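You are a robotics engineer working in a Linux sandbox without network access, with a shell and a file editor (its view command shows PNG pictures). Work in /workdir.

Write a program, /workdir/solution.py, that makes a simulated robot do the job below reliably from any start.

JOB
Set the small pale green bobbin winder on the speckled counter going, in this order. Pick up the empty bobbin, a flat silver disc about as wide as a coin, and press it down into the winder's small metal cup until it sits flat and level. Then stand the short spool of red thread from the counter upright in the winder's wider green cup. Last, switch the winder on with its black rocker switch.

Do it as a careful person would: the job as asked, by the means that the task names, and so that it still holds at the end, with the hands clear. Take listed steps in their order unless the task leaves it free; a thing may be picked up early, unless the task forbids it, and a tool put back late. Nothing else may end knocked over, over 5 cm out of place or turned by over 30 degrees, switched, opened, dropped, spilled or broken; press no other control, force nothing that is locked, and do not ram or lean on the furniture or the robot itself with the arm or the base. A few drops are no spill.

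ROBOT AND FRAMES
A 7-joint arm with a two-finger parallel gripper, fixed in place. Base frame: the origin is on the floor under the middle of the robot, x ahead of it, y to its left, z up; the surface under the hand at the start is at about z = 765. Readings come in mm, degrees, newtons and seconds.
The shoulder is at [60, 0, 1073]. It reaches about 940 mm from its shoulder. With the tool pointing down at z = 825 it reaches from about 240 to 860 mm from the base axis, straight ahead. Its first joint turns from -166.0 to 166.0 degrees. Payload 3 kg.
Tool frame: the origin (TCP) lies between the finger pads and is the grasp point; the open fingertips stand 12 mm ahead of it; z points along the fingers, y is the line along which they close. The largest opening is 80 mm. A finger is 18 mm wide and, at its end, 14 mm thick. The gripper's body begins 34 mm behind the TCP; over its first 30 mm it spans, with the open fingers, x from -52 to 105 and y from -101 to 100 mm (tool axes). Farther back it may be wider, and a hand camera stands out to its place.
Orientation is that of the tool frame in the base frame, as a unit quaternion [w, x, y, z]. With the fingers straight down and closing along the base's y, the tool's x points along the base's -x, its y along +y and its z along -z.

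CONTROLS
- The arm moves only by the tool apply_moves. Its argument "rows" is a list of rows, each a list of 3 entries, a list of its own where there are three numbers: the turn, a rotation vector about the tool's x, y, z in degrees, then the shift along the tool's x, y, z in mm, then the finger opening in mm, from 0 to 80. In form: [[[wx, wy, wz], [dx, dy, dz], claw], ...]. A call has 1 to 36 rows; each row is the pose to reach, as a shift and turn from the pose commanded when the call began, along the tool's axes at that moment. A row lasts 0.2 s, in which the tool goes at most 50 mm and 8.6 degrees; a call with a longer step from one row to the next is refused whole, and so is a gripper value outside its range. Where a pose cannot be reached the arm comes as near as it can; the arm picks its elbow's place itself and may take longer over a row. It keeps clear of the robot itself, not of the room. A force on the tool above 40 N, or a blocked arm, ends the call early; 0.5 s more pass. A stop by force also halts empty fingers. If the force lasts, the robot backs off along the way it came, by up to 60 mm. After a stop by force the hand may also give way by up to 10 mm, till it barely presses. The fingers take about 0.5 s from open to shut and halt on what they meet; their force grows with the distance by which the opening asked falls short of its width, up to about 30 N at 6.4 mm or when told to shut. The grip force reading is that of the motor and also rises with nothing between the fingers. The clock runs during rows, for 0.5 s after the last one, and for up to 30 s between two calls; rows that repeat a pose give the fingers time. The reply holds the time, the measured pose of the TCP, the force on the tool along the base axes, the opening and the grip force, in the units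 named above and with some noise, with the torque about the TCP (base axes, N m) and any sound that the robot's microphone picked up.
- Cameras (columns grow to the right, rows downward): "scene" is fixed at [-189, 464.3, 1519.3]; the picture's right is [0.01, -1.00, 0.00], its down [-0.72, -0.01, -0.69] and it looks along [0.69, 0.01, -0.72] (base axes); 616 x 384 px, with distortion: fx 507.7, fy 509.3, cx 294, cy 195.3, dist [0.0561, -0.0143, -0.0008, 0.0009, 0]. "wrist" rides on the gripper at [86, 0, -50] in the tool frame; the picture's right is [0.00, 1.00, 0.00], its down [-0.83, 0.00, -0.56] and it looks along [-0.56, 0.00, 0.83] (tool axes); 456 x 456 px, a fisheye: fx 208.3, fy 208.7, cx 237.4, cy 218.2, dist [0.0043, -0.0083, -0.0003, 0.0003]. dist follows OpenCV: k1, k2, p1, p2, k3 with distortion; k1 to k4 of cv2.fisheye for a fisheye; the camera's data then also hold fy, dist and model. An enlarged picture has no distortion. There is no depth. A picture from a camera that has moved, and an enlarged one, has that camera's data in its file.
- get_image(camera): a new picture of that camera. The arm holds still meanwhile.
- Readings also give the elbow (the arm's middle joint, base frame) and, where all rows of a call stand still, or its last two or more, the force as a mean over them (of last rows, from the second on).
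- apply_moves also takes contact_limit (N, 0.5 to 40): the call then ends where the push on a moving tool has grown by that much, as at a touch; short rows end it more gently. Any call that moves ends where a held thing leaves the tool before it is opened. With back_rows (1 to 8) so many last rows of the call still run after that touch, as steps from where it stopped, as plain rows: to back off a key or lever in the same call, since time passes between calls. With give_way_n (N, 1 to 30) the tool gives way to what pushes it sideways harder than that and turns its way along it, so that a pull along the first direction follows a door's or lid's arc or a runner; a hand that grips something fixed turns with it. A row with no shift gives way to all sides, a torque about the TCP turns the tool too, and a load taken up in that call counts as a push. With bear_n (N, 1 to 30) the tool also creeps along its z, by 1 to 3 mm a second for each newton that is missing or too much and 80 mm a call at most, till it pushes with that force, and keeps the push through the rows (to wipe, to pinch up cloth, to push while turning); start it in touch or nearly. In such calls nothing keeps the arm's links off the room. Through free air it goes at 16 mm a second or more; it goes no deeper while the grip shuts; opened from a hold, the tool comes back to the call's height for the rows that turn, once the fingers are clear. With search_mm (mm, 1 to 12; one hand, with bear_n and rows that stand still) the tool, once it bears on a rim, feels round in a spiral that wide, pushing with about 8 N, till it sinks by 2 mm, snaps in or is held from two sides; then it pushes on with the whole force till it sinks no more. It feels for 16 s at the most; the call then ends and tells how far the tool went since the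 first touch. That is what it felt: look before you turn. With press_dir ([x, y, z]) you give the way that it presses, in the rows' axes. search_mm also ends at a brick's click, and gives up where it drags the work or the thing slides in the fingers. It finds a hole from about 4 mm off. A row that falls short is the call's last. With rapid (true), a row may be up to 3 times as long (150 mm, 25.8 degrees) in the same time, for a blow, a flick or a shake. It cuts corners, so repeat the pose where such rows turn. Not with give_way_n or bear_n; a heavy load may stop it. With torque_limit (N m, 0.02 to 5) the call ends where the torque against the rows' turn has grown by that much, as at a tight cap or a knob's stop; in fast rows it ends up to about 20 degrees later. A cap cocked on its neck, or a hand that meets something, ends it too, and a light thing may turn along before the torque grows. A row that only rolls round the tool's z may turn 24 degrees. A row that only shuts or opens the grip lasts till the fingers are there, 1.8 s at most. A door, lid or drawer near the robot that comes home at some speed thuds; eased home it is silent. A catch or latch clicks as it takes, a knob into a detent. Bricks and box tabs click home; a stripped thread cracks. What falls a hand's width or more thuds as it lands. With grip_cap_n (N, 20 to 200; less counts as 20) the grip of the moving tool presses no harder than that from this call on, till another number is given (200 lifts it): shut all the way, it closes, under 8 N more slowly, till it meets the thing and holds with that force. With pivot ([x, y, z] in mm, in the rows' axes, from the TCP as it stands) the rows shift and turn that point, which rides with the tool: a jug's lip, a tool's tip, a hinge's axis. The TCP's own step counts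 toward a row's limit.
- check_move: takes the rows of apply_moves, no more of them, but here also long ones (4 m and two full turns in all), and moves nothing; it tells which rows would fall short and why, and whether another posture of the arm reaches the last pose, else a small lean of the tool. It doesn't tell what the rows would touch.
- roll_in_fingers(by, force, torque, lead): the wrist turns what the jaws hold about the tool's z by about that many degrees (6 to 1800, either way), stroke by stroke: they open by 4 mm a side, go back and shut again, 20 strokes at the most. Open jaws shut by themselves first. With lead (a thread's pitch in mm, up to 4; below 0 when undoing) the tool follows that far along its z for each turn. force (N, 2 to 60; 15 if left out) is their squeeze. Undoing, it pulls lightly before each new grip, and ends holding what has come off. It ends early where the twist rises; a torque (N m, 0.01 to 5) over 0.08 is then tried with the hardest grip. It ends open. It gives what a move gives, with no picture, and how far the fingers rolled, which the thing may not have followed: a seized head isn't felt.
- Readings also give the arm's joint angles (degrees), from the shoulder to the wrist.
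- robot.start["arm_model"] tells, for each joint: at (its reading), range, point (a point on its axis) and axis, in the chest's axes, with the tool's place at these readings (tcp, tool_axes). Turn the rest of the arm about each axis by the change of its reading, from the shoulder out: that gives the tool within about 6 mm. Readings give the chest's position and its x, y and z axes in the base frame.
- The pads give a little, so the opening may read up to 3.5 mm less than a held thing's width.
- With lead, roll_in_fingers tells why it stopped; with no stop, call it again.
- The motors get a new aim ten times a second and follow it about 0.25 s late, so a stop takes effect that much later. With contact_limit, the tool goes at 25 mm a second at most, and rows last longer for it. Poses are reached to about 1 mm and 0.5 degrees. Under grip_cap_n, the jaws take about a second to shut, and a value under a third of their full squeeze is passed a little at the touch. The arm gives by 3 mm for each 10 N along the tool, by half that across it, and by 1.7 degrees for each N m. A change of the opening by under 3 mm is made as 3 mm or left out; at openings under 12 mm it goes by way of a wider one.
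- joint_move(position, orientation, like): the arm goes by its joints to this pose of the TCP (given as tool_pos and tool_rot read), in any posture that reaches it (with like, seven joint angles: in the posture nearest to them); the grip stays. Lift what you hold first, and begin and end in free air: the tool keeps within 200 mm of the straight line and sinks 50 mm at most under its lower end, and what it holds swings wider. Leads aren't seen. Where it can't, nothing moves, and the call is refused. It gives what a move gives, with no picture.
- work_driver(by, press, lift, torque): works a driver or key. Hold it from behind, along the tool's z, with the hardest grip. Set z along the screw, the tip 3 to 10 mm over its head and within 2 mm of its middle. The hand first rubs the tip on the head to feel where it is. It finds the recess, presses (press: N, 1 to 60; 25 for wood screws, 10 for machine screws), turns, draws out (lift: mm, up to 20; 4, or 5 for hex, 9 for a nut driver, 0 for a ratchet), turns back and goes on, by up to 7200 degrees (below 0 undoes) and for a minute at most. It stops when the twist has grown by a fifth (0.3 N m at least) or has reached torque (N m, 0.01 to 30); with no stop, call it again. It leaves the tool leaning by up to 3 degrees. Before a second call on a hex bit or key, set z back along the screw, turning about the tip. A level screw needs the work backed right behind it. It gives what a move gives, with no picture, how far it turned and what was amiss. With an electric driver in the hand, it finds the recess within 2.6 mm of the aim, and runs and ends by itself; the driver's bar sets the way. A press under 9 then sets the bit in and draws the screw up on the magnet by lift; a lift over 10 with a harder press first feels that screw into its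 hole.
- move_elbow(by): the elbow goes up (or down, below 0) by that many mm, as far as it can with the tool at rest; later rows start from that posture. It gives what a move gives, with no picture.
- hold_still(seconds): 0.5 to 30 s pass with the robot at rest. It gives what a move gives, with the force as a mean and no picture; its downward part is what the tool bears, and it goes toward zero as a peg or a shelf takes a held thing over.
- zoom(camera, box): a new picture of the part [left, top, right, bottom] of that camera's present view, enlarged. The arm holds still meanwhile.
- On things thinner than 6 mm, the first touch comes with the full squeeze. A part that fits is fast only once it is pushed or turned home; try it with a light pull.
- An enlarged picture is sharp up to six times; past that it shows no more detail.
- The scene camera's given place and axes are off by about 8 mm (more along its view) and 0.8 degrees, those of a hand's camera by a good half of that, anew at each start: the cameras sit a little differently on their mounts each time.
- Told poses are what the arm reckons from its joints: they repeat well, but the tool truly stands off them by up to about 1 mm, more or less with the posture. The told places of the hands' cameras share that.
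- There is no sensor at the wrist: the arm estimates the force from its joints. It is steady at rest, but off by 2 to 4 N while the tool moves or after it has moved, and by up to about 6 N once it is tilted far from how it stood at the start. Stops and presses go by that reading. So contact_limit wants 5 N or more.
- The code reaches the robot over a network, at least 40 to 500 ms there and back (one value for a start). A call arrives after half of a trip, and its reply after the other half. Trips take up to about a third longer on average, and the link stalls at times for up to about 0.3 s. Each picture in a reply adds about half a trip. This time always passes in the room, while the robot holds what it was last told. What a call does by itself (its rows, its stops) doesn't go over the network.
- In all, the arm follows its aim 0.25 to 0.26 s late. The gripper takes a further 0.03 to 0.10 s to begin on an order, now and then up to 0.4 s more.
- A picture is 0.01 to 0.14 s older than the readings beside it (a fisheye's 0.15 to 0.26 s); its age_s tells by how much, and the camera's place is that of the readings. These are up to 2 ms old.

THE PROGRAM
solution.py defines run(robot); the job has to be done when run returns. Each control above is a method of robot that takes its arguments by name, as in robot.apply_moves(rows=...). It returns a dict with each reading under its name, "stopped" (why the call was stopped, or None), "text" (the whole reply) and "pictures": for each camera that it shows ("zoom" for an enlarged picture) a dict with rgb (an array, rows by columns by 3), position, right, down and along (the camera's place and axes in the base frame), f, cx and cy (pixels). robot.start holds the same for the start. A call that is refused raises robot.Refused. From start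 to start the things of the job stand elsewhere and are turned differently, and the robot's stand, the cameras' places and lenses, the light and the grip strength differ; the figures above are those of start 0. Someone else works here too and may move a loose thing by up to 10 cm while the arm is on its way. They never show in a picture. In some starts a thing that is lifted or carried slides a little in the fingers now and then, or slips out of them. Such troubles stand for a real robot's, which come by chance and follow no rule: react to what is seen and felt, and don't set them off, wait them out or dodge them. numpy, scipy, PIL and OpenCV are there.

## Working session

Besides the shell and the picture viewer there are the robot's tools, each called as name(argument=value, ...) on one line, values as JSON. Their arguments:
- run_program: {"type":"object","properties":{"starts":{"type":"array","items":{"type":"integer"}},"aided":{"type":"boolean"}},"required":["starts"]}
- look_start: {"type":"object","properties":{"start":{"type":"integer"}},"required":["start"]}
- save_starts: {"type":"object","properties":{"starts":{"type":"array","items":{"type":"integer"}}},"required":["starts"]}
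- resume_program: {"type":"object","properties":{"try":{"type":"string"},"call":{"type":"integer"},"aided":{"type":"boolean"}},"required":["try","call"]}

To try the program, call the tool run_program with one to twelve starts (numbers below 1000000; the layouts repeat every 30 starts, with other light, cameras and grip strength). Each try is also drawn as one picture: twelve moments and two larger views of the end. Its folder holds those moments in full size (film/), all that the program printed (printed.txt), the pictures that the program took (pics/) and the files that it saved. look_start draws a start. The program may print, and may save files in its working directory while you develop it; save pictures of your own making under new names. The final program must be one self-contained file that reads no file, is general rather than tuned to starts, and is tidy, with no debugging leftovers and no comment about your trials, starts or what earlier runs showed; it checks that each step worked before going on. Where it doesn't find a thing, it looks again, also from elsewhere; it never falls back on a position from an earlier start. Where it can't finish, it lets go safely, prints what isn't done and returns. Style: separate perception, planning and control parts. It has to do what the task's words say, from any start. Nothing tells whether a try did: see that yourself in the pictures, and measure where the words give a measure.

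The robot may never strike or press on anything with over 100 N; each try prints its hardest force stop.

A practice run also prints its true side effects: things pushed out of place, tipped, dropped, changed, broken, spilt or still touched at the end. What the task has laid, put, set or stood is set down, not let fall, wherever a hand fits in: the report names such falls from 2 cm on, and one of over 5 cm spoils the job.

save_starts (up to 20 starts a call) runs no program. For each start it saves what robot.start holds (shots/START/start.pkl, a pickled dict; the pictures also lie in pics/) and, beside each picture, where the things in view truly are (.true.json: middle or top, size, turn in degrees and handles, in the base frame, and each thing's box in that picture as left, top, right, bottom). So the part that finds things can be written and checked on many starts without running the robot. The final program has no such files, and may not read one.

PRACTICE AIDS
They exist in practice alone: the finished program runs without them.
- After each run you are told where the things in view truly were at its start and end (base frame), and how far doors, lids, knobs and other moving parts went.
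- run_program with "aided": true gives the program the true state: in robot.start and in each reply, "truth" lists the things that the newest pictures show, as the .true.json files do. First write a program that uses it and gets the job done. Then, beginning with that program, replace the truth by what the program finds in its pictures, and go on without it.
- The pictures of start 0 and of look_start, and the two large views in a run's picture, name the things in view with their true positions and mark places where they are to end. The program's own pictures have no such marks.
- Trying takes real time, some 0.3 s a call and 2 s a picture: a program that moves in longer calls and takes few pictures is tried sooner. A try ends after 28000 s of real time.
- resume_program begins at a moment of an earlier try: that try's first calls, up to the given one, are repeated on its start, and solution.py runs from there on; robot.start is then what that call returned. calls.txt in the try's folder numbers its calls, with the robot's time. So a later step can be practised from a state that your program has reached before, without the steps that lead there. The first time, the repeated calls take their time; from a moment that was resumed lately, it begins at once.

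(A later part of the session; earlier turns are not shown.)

run_program(starts=[70,71,72,73,74,75,76,77,78,79], aided=true)

```text
start 70: the program ran to its end; ended at 350 s after 328 calls; force stops 0; side effects: none; picture: runs/047_start70/film.png
truly, at the start (base frame, mm): empty bobbin middle [28.0, 541.0, 771.0], turned 87.0 degrees; bobbin winder bobbin seat top [483.0, 670.0, 811.0], turned -45.0 degrees; thread spool middle [370.0, 254.0, 786.0], turned -105.0 degrees; bobbin winder spool holder top [435.0, 725.0, 808.0], turned -45.0 degrees; bobbin winder power switch middle [435.0, 675.0, 813.0], turned to -7.0 degrees (shut -7.0, open 7.0); sewing machine handwheel middle [271.0, 733.0, 985.0], turned to 0.0 degrees (shut 0.0, open 360.0); thread spool middle [325.0, 467.0, 786.0], turned 45.0 degrees; sewing machine stitch dial middle [167.0, 739.0, 915.0], turned to 0.0 degrees (shut 0.0, open 70.0); laminator reverse button middle [562.0, 498.0, 858.0], slid to -0.0 (shut 0.0, open 3.0); thread spool middle [191.0, 827.0, 1071.0], turned 45.0 degrees; bobbin winder spindle cup middle [483.0, 670.0, 811.0], turned to 0.0 degrees (shut 0.0, open 360.0); sewing machine power switch middle [265.0, 739.0, 805.0], turned to -7.0 degrees (shut -7.0, open 7.0); bobbin winder middle [453.0, 693.0, 794.0], turned -45.0 degrees; card in a laminating pouch middle [530.0, 276.0, 795.0], turned -45.0 degrees
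truly, at the end (base frame, mm): empty bobbin middle [484.0, 670.0, 817.0], turned 155.0 degrees; bobbin winder bobbin seat top [483.0, 670.0, 811.0], turned 52.0 degrees; thread spool middle [435.0, 725.0, 829.0], turned -30.0 degrees; bobbin winder spool holder top [435.0, 725.0, 808.0], turned -45.0 degrees; bobbin winder power switch middle [435.0, 675.0, 813.0], turned to 7.0 degrees (shut -7.0, open 7.0); thread spool middle [325.0, 467.0, 786.0], turned 45.0 degrees; sewing machine handwheel middle [271.0, 733.0, 985.0], turned to 0.0 degrees (shut 0.0, open 360.0); sewing machine power switch middle [265.0, 739.0, 805.0], turned to -7.0 degrees (shut -7.0, open 7.0); bobbin winder spindle cup middle [483.0, 670.0, 811.0], turned to 2977.6 degrees (shut 0.0, open 360.0); bobbin winder middle [453.0, 693.0, 794.0], turned -45.0 degrees; sewing machine stitch dial middle [167.0, 739.0, 915.0], turned to 0.0 degrees (shut 0.0, open 70.0); laminator reverse button middle [562.0, 498.0, 858.0], slid to -0.0 (shut 0.0, open 3.0); thread spool middle [191.0, 827.0, 1071.0], turned 45.0 degrees; card in a laminating pouch middle [530.0, 276.0, 795.0], turned -45.0 degrees; sewing machine middle [129.0, 893.0, 915.0], turned -45.0 degrees; laminator middle [651.0, 396.0, 810.0], turned -45.0 degrees
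truly, parts that move: bobbin winder power switch turns from -7 (shut) to 7 (open) degrees: -7 at the start, -7 to 7 on the way, 7 at the end; sewing machine handwheel turns from 0 (shut) to 360 (open) degrees: 0 at the start, 0 to 0 on the way, 0 at the end; sewing machine stitch dial turns from 0 (shut) to 70 (open) degrees: 0 at the start, 0 to 0 on the way, 0 at the end; laminator reverse button slides from 0 (shut) to 3 (open) mm: -0 at the start, -0 to -0 on the way, -0 at the end; bobbin winder spindle cup turns from 0 (shut) to 360 (open) degrees: 0 at the start, 0 to 2977.6 on the way, 2977.6 at the end; sewing machine power switch turns from -7 (shut) to 7 (open) degrees: -7 at the start, -7 to -7 on the way, -7 at the end; sewing machine bobbin door turns from 0 (shut) to 92 (open) degrees: 0 at the start, 0 to 0 on the way, 0 at the end; sewing machine start button slides from 0 (shut) to 3 (open) mm: -0 at the start, -0 to -0 on the way, -0 at the end
Done: the bobbin and the spool are in their cups and the winder runs.

start 71: the program ran to its end; ended at 75 s after 79 calls; force stops 0; side effects: bobbin was dragged, not carried; picture: runs/047_start71/film.png
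truly, at the start (base frame, mm): empty bobbin middle [211.0, 501.0, 771.0], turned -13.0 degrees; bobbin winder bobbin seat top [448.0, 563.0, 811.0], turned -45.0 degrees; thread spool middle [279.0, 472.0, 786.0], turned 11.0 degrees; bobbin winder spool holder top [400.0, 619.0, 808.0], turned -45.0 degrees; bobbin winder power switch middle [400.0, 569.0, 813.0], turned to -7.0 degrees (shut -7.0, open 7.0); laminator reverse button middle [527.0, 392.0, 858.0], slid to -0.0 (shut 0.0, open 3.0); sewing machine handwheel middle [236.0, 627.0, 985.0], turned to 0.0 degrees (shut 0.0, open 360.0); thread spool middle [290.0, 361.0, 786.0], turned 45.0 degrees; card in a laminating pouch middle [495.0, 170.0, 795.0], turned -45.0 degrees; laminator middle [615.0, 290.0, 810.0], turned -45.0 degrees; bobbin winder spindle cup middle [448.0, 563.0, 811.0], turned to 0.0 degrees (shut 0.0, open 360.0)
truly, at the end (base frame, mm): empty bobbin middle [299.0, 544.0, 771.0], turned -5.0 degrees; bobbin winder bobbin seat top [448.0, 563.0, 811.0], turned -45.0 degrees; thread spool middle [279.0, 472.0, 786.0], turned 11.0 degrees; bobbin winder spool holder top [400.0, 619.0, 808.0], turned -45.0 degrees; bobbin winder power switch middle [400.0, 569.0, 813.0], turned to -7.0 degrees (shut -7.0, open 7.0); thread spool middle [290.0, 361.0, 786.0], turned 45.0 degrees; sewing machine handwheel middle [236.0, 627.0, 985.0], turned to 0.0 degrees (shut 0.0, open 360.0); sewing machine stitch dial middle [131.0, 633.0, 915.0], turned to 0.0 degrees (shut 0.0, open 70.0); laminator reverse button middle [527.0, 392.0, 858.0], slid to -0.0 (shut 0.0, open 3.0); sewing machine power switch middle [230.0, 633.0, 805.0], turned to -7.0 degrees (shut -7.0, open 7.0); thread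 spool middle [156.0, 721.0, 1071.0], turned 45.0 degrees; bobbin winder spindle cup middle [448.0, 563.0, 811.0], turned to 0.0 degrees (shut 0.0, open 360.0); bobbin winder middle [417.0, 587.0, 794.0], turned -45.0 degrees; card in a laminating pouch middle [495.0, 170.0, 795.0], turned -45.0 degrees; sewing machine middle [94.0, 787.0, 915.0], turned -45.0 degrees
truly, parts that move: bobbin winder power switch turns from -7 (shut) to 7 (open) degrees: -7 at the start, -7 to -7 on the way, -7 at the end; laminator reverse button slides from 0 (shut) to 3 (open) mm: -0 at the start, -0 to -0 on the way, -0 at the end; sewing machine handwheel turns from 0 (shut) to 360 (open) degrees: 0 at the start, 0 to 0 on the way, 0 at the end; bobbin winder spindle cup turns from 0 (shut) to 360 (open) degrees: 0 at the start, 0 to 0 on the way, 0 at the end; sewing machine stitch dial turns from 0 (shut) to 70 (open) degrees: 0 at the start, 0 to 0 on the way, 0 at the end; sewing machine power switch turns from -7 (shut) to 7 (open) degrees: -7 at the start, -7 to -7 on the way, -7 at the end
                                                                                    ~~~~~^^^^^^^^^^^^^^^
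  File "solution.py", line 1913, in _take
    job.check_load()
    ~~~~~~~~~~~~~~^^
  File "solution.py", line 1695, in check_load
    before, now = self.held, self.eyes.load(self.held)
                             ~~~~~~~~~~~~~~^^^^^^^^^^^
  File "solution.py", line 1857, in g
    try: r=f(*a,**k)
           ~^^^^^^^^
  File "solution.py", line 839, in load
    thing = expected.carried_by(pose)
            ^^^^^^^^^^^^^^^^^^^
AttributeError: 'NoneType' object has no attribute 'carried_by'

start 72: the program ran to its end; ended at 150 s after 117 calls; force stops 0; side effects: none; picture: runs/047_start72/film.png
truly, at the start (base frame, mm): empty bobbin middle [107.0, 414.0, 771.0], turned 162.0 degrees; bobbin winder bobbin seat top [483.0, 599.0, 811.0], turned -45.0 degrees; thread spool middle [491.0, 434.0, 786.0], turned -62.0 degrees; bobbin winder spool holder top [435.0, 654.0, 808.0], turned -45.0 degrees; bobbin winder power switch middle [435.0, 605.0, 813.0], turned to -7.0 degrees (shut -7.0, open 7.0); sewing machine handwheel middle [271.0, 662.0, 985.0], turned to 0.0 degrees (shut 0.0, open 360.0); sewing machine stitch dial middle [167.0, 668.0, 915.0], turned to 0.0 degrees (shut 0.0, open 70.0); thread spool middle [325.0, 396.0, 786.0], turned 45.0 degrees; thread spool middle [191.0, 757.0, 1071.0], turned 45.0 degrees; sewing machine power switch middle [265.0, 668.0, 805.0], turned to -7.0 degrees (shut -7.0, open 7.0); laminator reverse button middle [562.0, 428.0, 858.0], slid to -0.0 (shut 0.0, open 3.0)
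truly, at the end (base frame, mm): empty bobbin middle [483.0, 600.0, 817.0], turned -158.0 degrees; bobbin winder bobbin seat top [483.0, 599.0, 811.0], turned -43.0 degrees; thread spool middle [436.0, 655.0, 829.0], turned -104.0 degrees; bobbin winder spool holder top [435.0, 654.0, 808.0], turned -45.0 degrees; bobbin winder power switch middle [435.0, 604.0, 813.0], turned to 7.0 degrees (shut -7.0, open 7.0); thread spool middle [325.0, 396.0, 786.0], turned 45.0 degrees; sewing machine handwheel middle [271.0, 662.0, 985.0], turned to 0.0 degrees (shut 0.0, open 360.0); sewing machine power switch middle [265.0, 668.0, 805.0], turned to -7.0 degrees (shut -7.0, open 7.0); bobbin winder spindle cup middle [483.0, 599.0, 811.0], turned to 3601.9 degrees (shut 0.0, open 360.0); bobbin winder middle [453.0, 622.0, 794.0], turned -45.0 degrees; laminator reverse button middle [562.0, 428.0, 858.0], slid to -0.0 (shut 0.0, open 3.0); thread spool middle [191.0, 757.0, 1071.0], turned 45.0 degrees; card in a laminating pouch middle [530.0, 205.0, 795.0], turned -45.0 degrees; sewing machine middle [129.0, 822.0, 915.0], turned -45.0 degrees; laminator middle [651.0, 325.0, 810.0], turned -45.0 degrees; bobbin winder cord middle [602.0, 725.0, 796.0]
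truly, parts that move: bobbin winder power switch turns from -7 (shut) to 7 (open) degrees: -7 at the start, -7 to 7 on the way, 7 at the end; sewing machine handwheel turns from 0 (shut) to 360 (open) degrees: 0 at the start, 0 to 0 on the way, 0 at the end; sewing machine stitch dial turns from 0 (shut) to 70 (open) degrees: 0 at the start, 0 to 0 on the way, 0 at the end; sewing machine power switch turns from -7 (shut) to 7 (open) degrees: -7 at the start, -7 to -7 on the way, -7 at the end; laminator reverse button slides from 0 (shut) to 3 (open) mm: -0 at the start, -0 to -0 on the way, -0 at the end; bobbin winder spindle cup turns from 0 (shut) to 360 (open) degrees: 0 at the start, 0 to 3601.9 on the way, 3601.9 at the end
Done: the bobbin and the spool are in their cups and the winder runs.

start 73: the program ran to its end; ended at 164 s after 112 calls; force stops 0; side effects: none; picture: runs/047_start73/film.png
truly, at the start (base frame, mm): empty bobbin middle [45.0, 608.0, 771.0], turned 79.0 degrees; bobbin winder bobbin seat top [483.0, 670.0, 811.0], turned -45.0 degrees; thread spool middle [93.0, 544.0, 786.0], turned -37.0 degrees; bobbin winder spool holder top [435.0, 725.0, 808.0], turned -45.0 degrees; bobbin winder power switch middle [435.0, 675.0, 813.0], turned to -7.0 degrees (shut -7.0, open 7.0); thread spool middle [325.0, 467.0, 786.0], turned 45.0 degrees
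truly, at the end (base frame, mm): empty bobbin middle [483.0, 669.0, 817.0], turned -125.0 degrees; bobbin winder bobbin seat top [483.0, 669.0, 811.0], turned 14.0 degrees; thread spool middle [435.0, 725.0, 829.0], turned 12.0 degrees; bobbin winder spool holder top [435.0, 725.0, 808.0], turned -45.0 degrees; bobbin winder power switch middle [435.0, 675.0, 813.0], turned to 7.0 degrees (shut -7.0, open 7.0); thread spool middle [325.0, 467.0, 786.0], turned 45.0 degrees; sewing machine handwheel middle [271.0, 733.0, 985.0], turned to 0.0 degrees (shut 0.0, open 360.0); sewing machine power switch middle [265.0, 739.0, 805.0], turned to -7.0 degrees (shut -7.0, open 7.0); bobbin winder spindle cup middle [483.0, 669.0, 811.0], turned to 3659.0 degrees (shut 0.0, open 360.0); bobbin winder middle [453.0, 693.0, 794.0], turned -45.0 degrees; laminator reverse button middle [562.0, 499.0, 858.0], slid to -0.0 (shut 0.0, open 3.0); thread spool middle [191.0, 827.0, 1071.0], turned 45.0 degrees; card in a laminating pouch middle [530.0, 276.0, 795.0], turned -45.0 degrees; sewing machine middle [129.0, 893.0, 915.0], turned -45.0 degrees; laminator middle [651.0, 396.0, 810.0], turned -45.0 degrees; bobbin winder cord middle [601.0, 796.0, 796.0]
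truly, parts that move: bobbin winder power switch turns from -7 (shut) to 7 (open) degrees: -7 at the start, -7 to 7 on the way, 7 at the end; sewing machine handwheel turns from 0 (shut) to 360 (open) degrees: 0 at the start, 0 to 0 on the way, 0 at the end; sewing machine stitch dial turns from 0 (shut) to 70 (open) degrees: 0 at the start, 0 to 0 on the way, 0 at the end; laminator reverse button slides from 0 (shut) to 3 (open) mm: -0 at the start, -0 to -0 on the way, -0 at the end; sewing machine power switch turns from -7 (shut) to 7 (open) degrees: -7 at the start, -7 to -7 on the way, -7 at the end; bobbin winder spindle cup turns from 0 (shut) to 360 (open) degrees: 0 at the start, 0 to 3659 on the way, 3659 at the end; sewing machine bobbin door turns from 0 (shut) to 92 (open) degrees: 0 at the start, 0 to 0 on the way, 0 at the end
Done: the bobbin and the spool are in their cups and the winder runs.

start 74: the program ran to its end; ended at 276 s after 263 calls; force stops 0; side effects: none; picture: runs/047_start74/film.png
truly, at the start (base frame, mm): empty bobbin middle [325.0, 339.0, 771.0], turned 151.0 degrees; bobbin winder bobbin seat top [448.0, 634.0, 811.0], turned -45.0 degrees; thread spool middle [181.0, 423.0, 786.0], turned -111.0 degrees; bobbin winder spool holder top [400.0, 689.0, 808.0], turned -45.0 degrees; bobbin winder power switch middle [400.0, 640.0, 813.0], turned to -7.0 degrees (shut -7.0, open 7.0); sewing machine handwheel middle [236.0, 698.0, 985.0], turned to 0.0 degrees (shut 0.0, open 360.0); thread spool middle [290.0, 431.0, 786.0], turned 45.0 degrees; sewing machine stitch dial middle [131.0, 704.0, 915.0], turned to 0.0 degrees (shut 0.0, open 70.0); thread spool middle [156.0, 792.0, 1071.0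], turned 45.0 degrees
truly, at the end (base frame, mm): empty bobbin middle [448.0, 636.0, 817.0], turned 101.0 degrees; bobbin winder bobbin seat top [448.0, 635.0, 811.0], turned -61.0 degrees; thread spool middle [400.0, 689.0, 829.0], turned -2.0 degrees; bobbin winder spool holder top [400.0, 690.0, 808.0], turned -45.0 degrees; bobbin winder power switch middle [400.0, 640.0, 813.0], turned to 7.0 degrees (shut -7.0, open 7.0); thread spool middle [290.0, 431.0, 786.0], turned 45.0 degrees; sewing machine handwheel middle [236.0, 698.0, 985.0], turned to 0.0 degrees (shut 0.0, open 360.0); sewing machine power switch middle [230.0, 704.0, 805.0], turned to -7.0 degrees (shut -7.0, open 7.0); bobbin winder spindle cup middle [448.0, 635.0, 811.0], turned to 3224.1 degrees (shut 0.0, open 360.0); bobbin winder middle [418.0, 658.0, 794.0], turned -45.0 degrees; sewing machine stitch dial middle [131.0, 704.0, 915.0], turned to 0.0 degrees (shut 0.0, open 70.0); laminator reverse button middle [527.0, 463.0, 858.0], slid to -0.0 (shut 0.0, open 3.0); thread spool middle [156.0, 792.0, 1071.0], turned 45.0 degrees; card in a laminating pouch middle [495.0, 240.0, 795.0], turned -45.0 degrees; sewing machine middle [94.0, 857.0, 915.0], turned -45.0 degrees; laminator middle [615.0, 360.0, 810.0], turned -45.0 degrees
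truly, parts that move: bobbin winder power switch turns from -7 (shut) to 7 (open) degrees: -7 at the start, -7 to 7 on the way, 7 at the end; sewing machine handwheel turns from 0 (shut) to 360 (open) degrees: 0 at the start, 0 to 0 on the way, 0 at the end; sewing machine stitch dial turns from 0 (shut) to 70 (open) degrees: 0 at the start, 0 to 0 on the way, 0 at the end; sewing machine power switch turns from -7 (shut) to 7 (open) degrees: -7 at the start, -7 to -7 on the way, -7 at the end; laminator reverse button slides from 0 (shut) to 3 (open) mm: -0 at the start, -0 to -0 on the way, -0 at the end; bobbin winder spindle cup turns from 0 (shut) to 360 (open) degrees: 0 at the start, -5.4 to 3224.1 on the way, 3224.1 at the end
Done: the bobbin and the spool are in their cups and the winder runs.

start 75: the program ran to its end; ended at 179 s after 167 calls; force stops 0; side effects: none; picture: runs/047_start75/film.png
truly, at the start (base frame, mm): empty bobbin middle [324.0, 345.0, 771.0], turned -31.0 degrees; bobbin winder bobbin seat top [448.0, 634.0, 811.0], turned -45.0 degrees; thread spool middle [264.0, 267.0, 786.0], turned 118.0 degrees; bobbin winder spool holder top [400.0, 689.0, 808.0], turned -45.0 degrees; bobbin winder power switch middle [400.0, 640.0, 813.0], turned to -7.0 degrees (shut -7.0, open 7.0); card in a laminating pouch middle [495.0, 240.0, 795.0], turned -45.0 degrees; thread spool middle [290.0, 431.0, 786.0], turned 45.0 degrees; laminator reverse button middle [527.0, 463.0, 858.0], slid to -0.0 (shut 0.0, open 3.0); laminator middle [615.0, 360.0, 810.0], turned -45.0 degrees
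truly, at the end (base frame, mm): empty bobbin middle [443.0, 637.0, 817.0], turned 148.0 degrees; bobbin winder bobbin seat top [445.0, 637.0, 811.0], turned 90.0 degrees; thread spool middle [398.0, 695.0, 829.0], turned -177.0 degrees; bobbin winder spool holder top [399.0, 694.0, 808.0], turned -48.0 degrees; bobbin winder power switch middle [397.0, 644.0, 813.0], turned to 7.0 degrees (shut -7.0, open 7.0); thread spool middle [290.0, 431.0, 786.0], turned 45.0 degrees; sewing machine handwheel middle [236.0, 698.0, 985.0], turned to 0.0 degrees (shut 0.0, open 360.0); sewing machine stitch dial middle [131.0, 704.0, 915.0], turned to 0.0 degrees (shut 0.0, open 70.0); sewing machine power switch middle [230.0, 704.0, 805.0], turned to -7.0 degrees (shut -7.0, open 7.0); laminator reverse button middle [527.0, 463.0, 858.0], slid to -0.0 (shut 0.0, open 3.0); thread spool middle [156.0, 792.0, 1071.0], turned 45.0 degrees; bobbin winder spindle cup middle [445.0, 637.0, 811.0], turned to 12377.3 degrees (shut 0.0, open 360.0); bobbin winder middle [416.0, 661.0, 794.0], turned -48.0 degrees; card in a laminating pouch middle [495.0, 240.0, 795.0], turned -45.0 degrees; sewing machine middle [94.0, 857.0, 915.0], turned -45.0 degrees
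truly, parts that move: bobbin winder power switch turns from -7 (shut) to 7 (open) degrees: -7 at the start, -7 to 7 on the way, 7 at the end; laminator reverse button slides from 0 (shut) to 3 (open) mm: -0 at the start, -0 to -0 on the way, -0 at the end; sewing machine handwheel turns from 0 (shut) to 360 (open) degrees: 0 at the start, 0 to 0 on the way, 0 at the end; sewing machine stitch dial turns from 0 (shut) to 70 (open) degrees: 0 at the start, 0 to 0 on the way, 0 at the end; sewing machine power switch turns from -7 (shut) to 7 (open) degrees: -7 at the start, -7 to -7 on the way, -7 at the end; bobbin winder spindle cup turns from 0 (shut) to 360 (open) degrees: 0 at the start, 0 to 12377.3 on the way, 12377.3 at the end
Stopped because the winder's lamp did not light. Not done: switch the winder on.

start 76: the program ran to its end; ended at 281 s after 245 calls; force stops 1, the hardest at 40 N; side effects: none; picture: runs/047_start76/film.png
truly, at the start (base frame, mm): empty bobbin middle [292.0, 276.0, 771.0], turned 113.0 degrees; bobbin winder bobbin seat top [448.0, 634.0, 811.0], turned -45.0 degrees; thread spool middle [470.0, 515.0, 786.0], turned 17.0 degrees; bobbin winder spool holder top [400.0, 689.0, 808.0], turned -45.0 degrees; bobbin winder power switch middle [400.0, 640.0, 813.0], turned to -7.0 degrees (shut -7.0, open 7.0); sewing machine handwheel middle [236.0, 698.0, 985.0], turned to 0.0 degrees (shut 0.0, open 360.0); sewing machine stitch dial middle [131.0, 704.0, 915.0], turned to 0.0 degrees (shut 0.0, open 70.0); thread spool middle [290.0, 431.0, 786.0], turned 45.0 degrees; thread spool middle [156.0, 792.0, 1071.0], turned 45.0 degrees
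truly, at the end (base frame, mm): empty bobbin middle [449.0, 634.0, 817.0], turned 156.0 degrees; bobbin winder bobbin seat top [448.0, 635.0, 811.0], turned -48.0 degrees; thread spool middle [400.0, 690.0, 829.0], turned 118.0 degrees; bobbin winder spool holder top [400.0, 690.0, 808.0], turned -45.0 degrees; bobbin winder power switch middle [400.0, 640.0, 813.0], turned to 7.0 degrees (shut -7.0, open 7.0); thread spool middle [290.0, 431.0, 786.0], turned 45.0 degrees; sewing machine handwheel middle [236.0, 698.0, 985.0], turned to 0.0 degrees (shut 0.0, open 360.0); sewing machine power switch middle [230.0, 704.0, 805.0], turned to -7.0 degrees (shut -7.0, open 7.0); bobbin winder spindle cup middle [448.0, 635.0, 811.0], turned to 3237.1 degrees (shut 0.0, open 360.0); bobbin winder middle [418.0, 658.0, 794.0], turned -45.0 degrees; laminator reverse button middle [527.0, 463.0, 858.0], slid to -0.0 (shut 0.0, open 3.0); thread spool middle [156.0, 792.0, 1071.0], turned 45.0 degrees; card in a laminating pouch middle [495.0, 240.0, 795.0], turned -45.0 degrees; sewing machine middle [94.0, 857.0, 915.0], turned -45.0 degrees; laminator middle [615.0, 360.0, 810.0], turned -45.0 degrees; bobbin winder cord middle [567.0, 761.0, 796.0]
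truly, parts that move: bobbin winder power switch turns from -7 (shut) to 7 (open) degrees: -7 at the start, -7 to 7 on the way, 7 at the end; sewing machine handwheel turns from 0 (shut) to 360 (open) degrees: 0 at the start, 0 to 0 on the way, 0 at the end; sewing machine stitch dial turns from 0 (shut) to 70 (open) degrees: 0 at the start, 0 to 0 on the way, 0 at the end; laminator reverse button slides from 0 (shut) to 3 (open) mm: -0 at the start, -0 to -0 on the way, -0 at the end; sewing machine power switch turns from -7 (shut) to 7 (open) degrees: -7 at the start, -7 to -7 on the way, -7 at the end; bobbin winder spindle cup turns from 0 (shut) to 360 (open) degrees: 0 at the start, -0.7 to 3237.1 on the way, 3237.1 at the end
Done: the bobbin and the spool are in their cups and the winder runs.

start 77: the program ran to its end; ended at 273 s after 169 calls; force stops 0; side effects: none; picture: runs/047_start77/film.png
truly, at the start (base frame, mm): empty bobbin middle [37.0, 549.0, 771.0], turned 177.0 degrees; bobbin winder bobbin seat top [448.0, 634.0, 811.0], turned -45.0 degrees; thread spool middle [195.0, 623.0, 786.0], turned 123.0 degrees; bobbin winder spool holder top [400.0, 689.0, 808.0], turned -45.0 degrees; bobbin winder power switch middle [400.0, 640.0, 813.0], turned to -7.0 degrees (shut -7.0, open 7.0); sewing machine handwheel middle [236.0, 698.0, 985.0], turned to 0.0 degrees (shut 0.0, open 360.0); thread spool middle [290.0, 431.0, 786.0], turned 45.0 degrees; sewing machine stitch dial middle [131.0, 704.0, 915.0], turned to 0.0 degrees (shut 0.0, open 70.0); thread spool middle [156.0, 792.0, 1071.0], turned 45.0 degrees; laminator reverse button middle [527.0, 463.0, 858.0], slid to -0.0 (shut 0.0, open 3.0);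 sewing machine power switch middle [230.0, 704.0, 805.0], turned to -7.0 degrees (shut -7.0, open 7.0); bobbin winder spindle cup middle [448.0, 634.0, 811.0], turned to 0.0 degrees (shut 0.0, open 360.0); card in a laminating pouch middle [495.0, 240.0, 795.0], turned -45.0 degrees; bobbin winder middle [417.0, 658.0, 794.0], turned -45.0 degrees
truly, at the end (base frame, mm): empty bobbin middle [447.0, 635.0, 817.0], turned -80.0 degrees; bobbin winder bobbin seat top [448.0, 634.0, 811.0], turned 46.0 degrees; thread spool middle [399.0, 690.0, 829.0], turned -48.0 degrees; bobbin winder spool holder top [400.0, 689.0, 808.0], turned -45.0 degrees; bobbin winder power switch middle [399.0, 640.0, 813.0], turned to 7.0 degrees (shut -7.0, open 7.0); thread spool middle [290.0, 431.0, 786.0], turned 45.0 degrees; sewing machine handwheel middle [236.0, 698.0, 985.0], turned to 0.0 degrees (shut 0.0, open 360.0); sewing machine power switch middle [230.0, 704.0, 805.0], turned to -7.0 degrees (shut -7.0, open 7.0); bobbin winder spindle cup middle [448.0, 634.0, 811.0], turned to 3690.8 degrees (shut 0.0, open 360.0); bobbin winder middle [417.0, 658.0, 794.0], turned -45.0 degrees; sewing machine stitch dial middle [131.0, 704.0, 915.0], turned to 0.0 degrees (shut 0.0, open 70.0); laminator reverse button middle [527.0, 463.0, 858.0], slid to -0.0 (shut 0.0, open 3.0); thread spool middle [156.0, 792.0, 1071.0], turned 45.0 degrees; card in a laminating pouch middle [495.0, 240.0, 795.0], turned -45.0 degrees; sewing machine middle [94.0, 857.0, 915.0], turned -45.0 degrees; laminator middle [615.0, 360.0, 810.0], turned -45.0 degrees
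truly, parts that move: bobbin winder power switch turns from -7 (shut) to 7 (open) degrees: -7 at the start, -7 to 7 on the way, 7 at the end; sewing machine handwheel turns from 0 (shut) to 360 (open) degrees: 0 at the start, 0 to 0 on the way, 0 at the end; sewing machine stitch dial turns from 0 (shut) to 70 (open) degrees: 0 at the start, 0 to 0 on the way, 0 at the end; laminator reverse button slides from 0 (shut) to 3 (open) mm: -0 at the start, -0 to -0 on the way, -0 at the end; sewing machine power switch turns from -7 (shut) to 7 (open) degrees: -7 at the start, -7 to -7 on the way, -7 at the end; bobbin winder spindle cup turns from 0 (shut) to 360 (open) degrees: 0 at the start, 0 to 3690.8 on the way, 3690.8 at the end; sewing machine bobbin door turns from 0 (shut) to 92 (open) degrees: 0 at the start, 0 to 0 on the way, 0 at the end
Done: the bobbin and the spool are in their cups and the winder runs.

start 78: the program ran to its end; ended at 414 s after 265 calls; force stops 2, the hardest at 44 N; side effects: none; picture: runs/047_start78/film.png
truly, at the start (base frame, mm): empty bobbin middle [411.0, 530.0, 771.0], turned 102.0 degrees; bobbin winder bobbin seat top [412.0, 670.0, 811.0], turned -45.0 degrees; thread spool middle [91.0, 439.0, 786.0], turned -51.0 degrees; bobbin winder spool holder top [364.0, 725.0, 808.0], turned -45.0 degrees; bobbin winder power switch middle [364.0, 675.0, 813.0], turned to -7.0 degrees (shut -7.0, open 7.0); sewing machine stitch dial middle [96.0, 739.0, 915.0], turned to 0.0 degrees (shut 0.0, open 70.0); thread spool middle [120.0, 827.0, 1071.0], turned 45.0 degrees; sewing machine handwheel middle [201.0, 733.0, 985.0], turned to 0.0 degrees (shut 0.0, open 360.0)
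truly, at the end (base frame, mm): empty bobbin middle [414.0, 681.0, 817.0], turned -160.0 degrees; bobbin winder bobbin seat top [415.0, 680.0, 811.0], turned -48.0 degrees; thread spool middle [371.0, 739.0, 829.0], turned 56.0 degrees; bobbin winder spool holder top [371.0, 738.0, 808.0], turned -49.0 degrees; bobbin winder power switch middle [367.0, 689.0, 813.0], turned to -7.0 degrees (shut -7.0, open 7.0); thread spool middle [255.0, 467.0, 786.0], turned 45.0 degrees; sewing machine handwheel middle [201.0, 733.0, 985.0], turned to 0.0 degrees (shut 0.0, open 360.0); sewing machine stitch dial middle [96.0, 739.0, 915.0], turned to 0.0 degrees (shut 0.0, open 70.0); sewing machine power switch middle [195.0, 739.0, 805.0], turned to -7.0 degrees (shut -7.0, open 7.0); laminator reverse button middle [492.0, 498.0, 858.0], slid to -0.0 (shut 0.0, open 3.0); thread spool middle [120.0, 827.0, 1071.0], turned 45.0 degrees; bobbin winder spindle cup middle [415.0, 680.0, 811.0], turned to 1.8 degrees (shut 0.0, open 360.0); bobbin winder middle [386.0, 705.0, 794.0], turned -49.0 degrees; card in a laminating pouch middle [460.0, 276.0, 795.0], turned -45.0 degrees; sewing machine middle [59.0, 893.0, 915.0], turned -45.0 degrees
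truly, parts that move: bobbin winder power switch turns from -7 (shut) to 7 (open) degrees: -7 at the start, -7 to -3.2 on the way, -7 at the end; sewing machine stitch dial turns from 0 (shut) to 70 (open) degrees: 0 at the start, 0 to 0 on the way, 0 at the end; sewing machine handwheel turns from 0 (shut) to 360 (open) degrees: 0 at the start, 0 to 0 on the way, 0 at the end; laminator reverse button slides from 0 (shut) to 3 (open) mm: -0 at the start, -0 to -0 on the way, -0 at the end; sewing machine power switch turns from -7 (shut) to 7 (open) degrees: -7 at the start, -7 to -7 on the way, -7 at the end; bobbin winder spindle cup turns from 0 (shut) to 360 (open) degrees: 0 at the start, 0 to 1.8 on the way, 1.8 at the end
Stopped because the bobbin does not stay in its cup. Not done: seat the bobbin in the metal cup; stand the red spool in the green cup; switch the winder on.

start 79: the program ran to its end; ended at 90 s after 70 calls; force stops 0; side effects: none; picture: runs/047_start79/film.png
truly, at the start (base frame, mm): empty bobbin middle [279.0, 603.0, 771.0], turned -166.0 degrees; bobbin winder bobbin seat top [483.0, 670.0, 811.0], turned -45.0 degrees; thread spool middle [388.0, 479.0, 786.0], turned -11.0 degrees; bobbin winder spool holder top [435.0, 725.0, 808.0], turned -45.0 degrees; bobbin winder power switch middle [435.0, 675.0, 813.0], turned to -7.0 degrees (shut -7.0, open 7.0); sewing machine stitch dial middle [167.0, 739.0, 915.0], turned to 0.0 degrees (shut 0.0, open 70.0); sewing machine handwheel middle [271.0, 733.0, 985.0], turned to 0.0 degrees (shut 0.0, open 360.0)
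truly, at the end (base frame, mm): empty bobbin middle [216.0, 562.0, 771.0], turned -177.0 degrees; bobbin winder bobbin seat top [483.0, 670.0, 811.0], turned -45.0 degrees; thread spool middle [388.0, 479.0, 786.0], turned -11.0 degrees; bobbin winder spool holder top [435.0, 725.0, 808.0], turned -45.0 degrees; bobbin winder power switch middle [435.0, 675.0, 813.0], turned to -7.0 degrees (shut -7.0, open 7.0); thread spool middle [325.0, 467.0, 786.0], turned 45.0 degrees; sewing machine handwheel middle [271.0, 733.0, 985.0], turned to 0.0 degrees (shut 0.0, open 360.0); sewing machine stitch dial middle [167.0, 739.0, 915.0], turned to 0.0 degrees (shut 0.0, open 70.0); laminator reverse button middle [562.0, 498.0, 858.0], slid to -0.0 (shut 0.0, open 3.0); sewing machine power switch middle [265.0, 739.0, 805.0], turned to -7.0 degrees (shut -7.0, open 7.0); thread spool middle [191.0, 827.0, 1071.0], turned 45.0 degrees; bobbin winder spindle cup middle [483.0, 670.0, 811.0], turned to 0.0 degrees (shut 0.0, open 360.0); bobbin winder middle [453.0, 693.0, 794.0], turned -45.0 degrees; card in a laminating pouch middle [530.0, 276.0, 795.0], turned -45.0 degrees; sewing machine middle [129.0, 893.0, 915.0], turned -45.0 degrees
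truly, parts that move: bobbin winder power switch turns from -7 (shut) to 7 (open) degrees: -7 at the start, -7 to -7 on the way, -7 at the end; sewing machine stitch dial turns from 0 (shut) to 70 (open) degrees: 0 at the start, 0 to 0 on the way, 0 at the end; sewing machine handwheel turns from 0 (shut) to 360 (open) degrees: 0 at the start, 0 to 0 on the way, 0 at the end; laminator reverse button slides from 0 (shut) to 3 (open) mm: -0 at the start, -0 to -0 on the way, -0 at the end; bobbin winder spindle cup turns from 0 (shut) to 360 (open) degrees: 0 at the start, 0 to 0 on the way, 0 at the end; sewing machine power switch turns from -7 (shut) to 7 (open) degrees: -7 at the start, -7 to -7 on the way, -7 at the end
Stopped because scenario: no route. Not done: seat the bobbin in the metal cup; stand the red spool in the green cup; switch the winder on.
```

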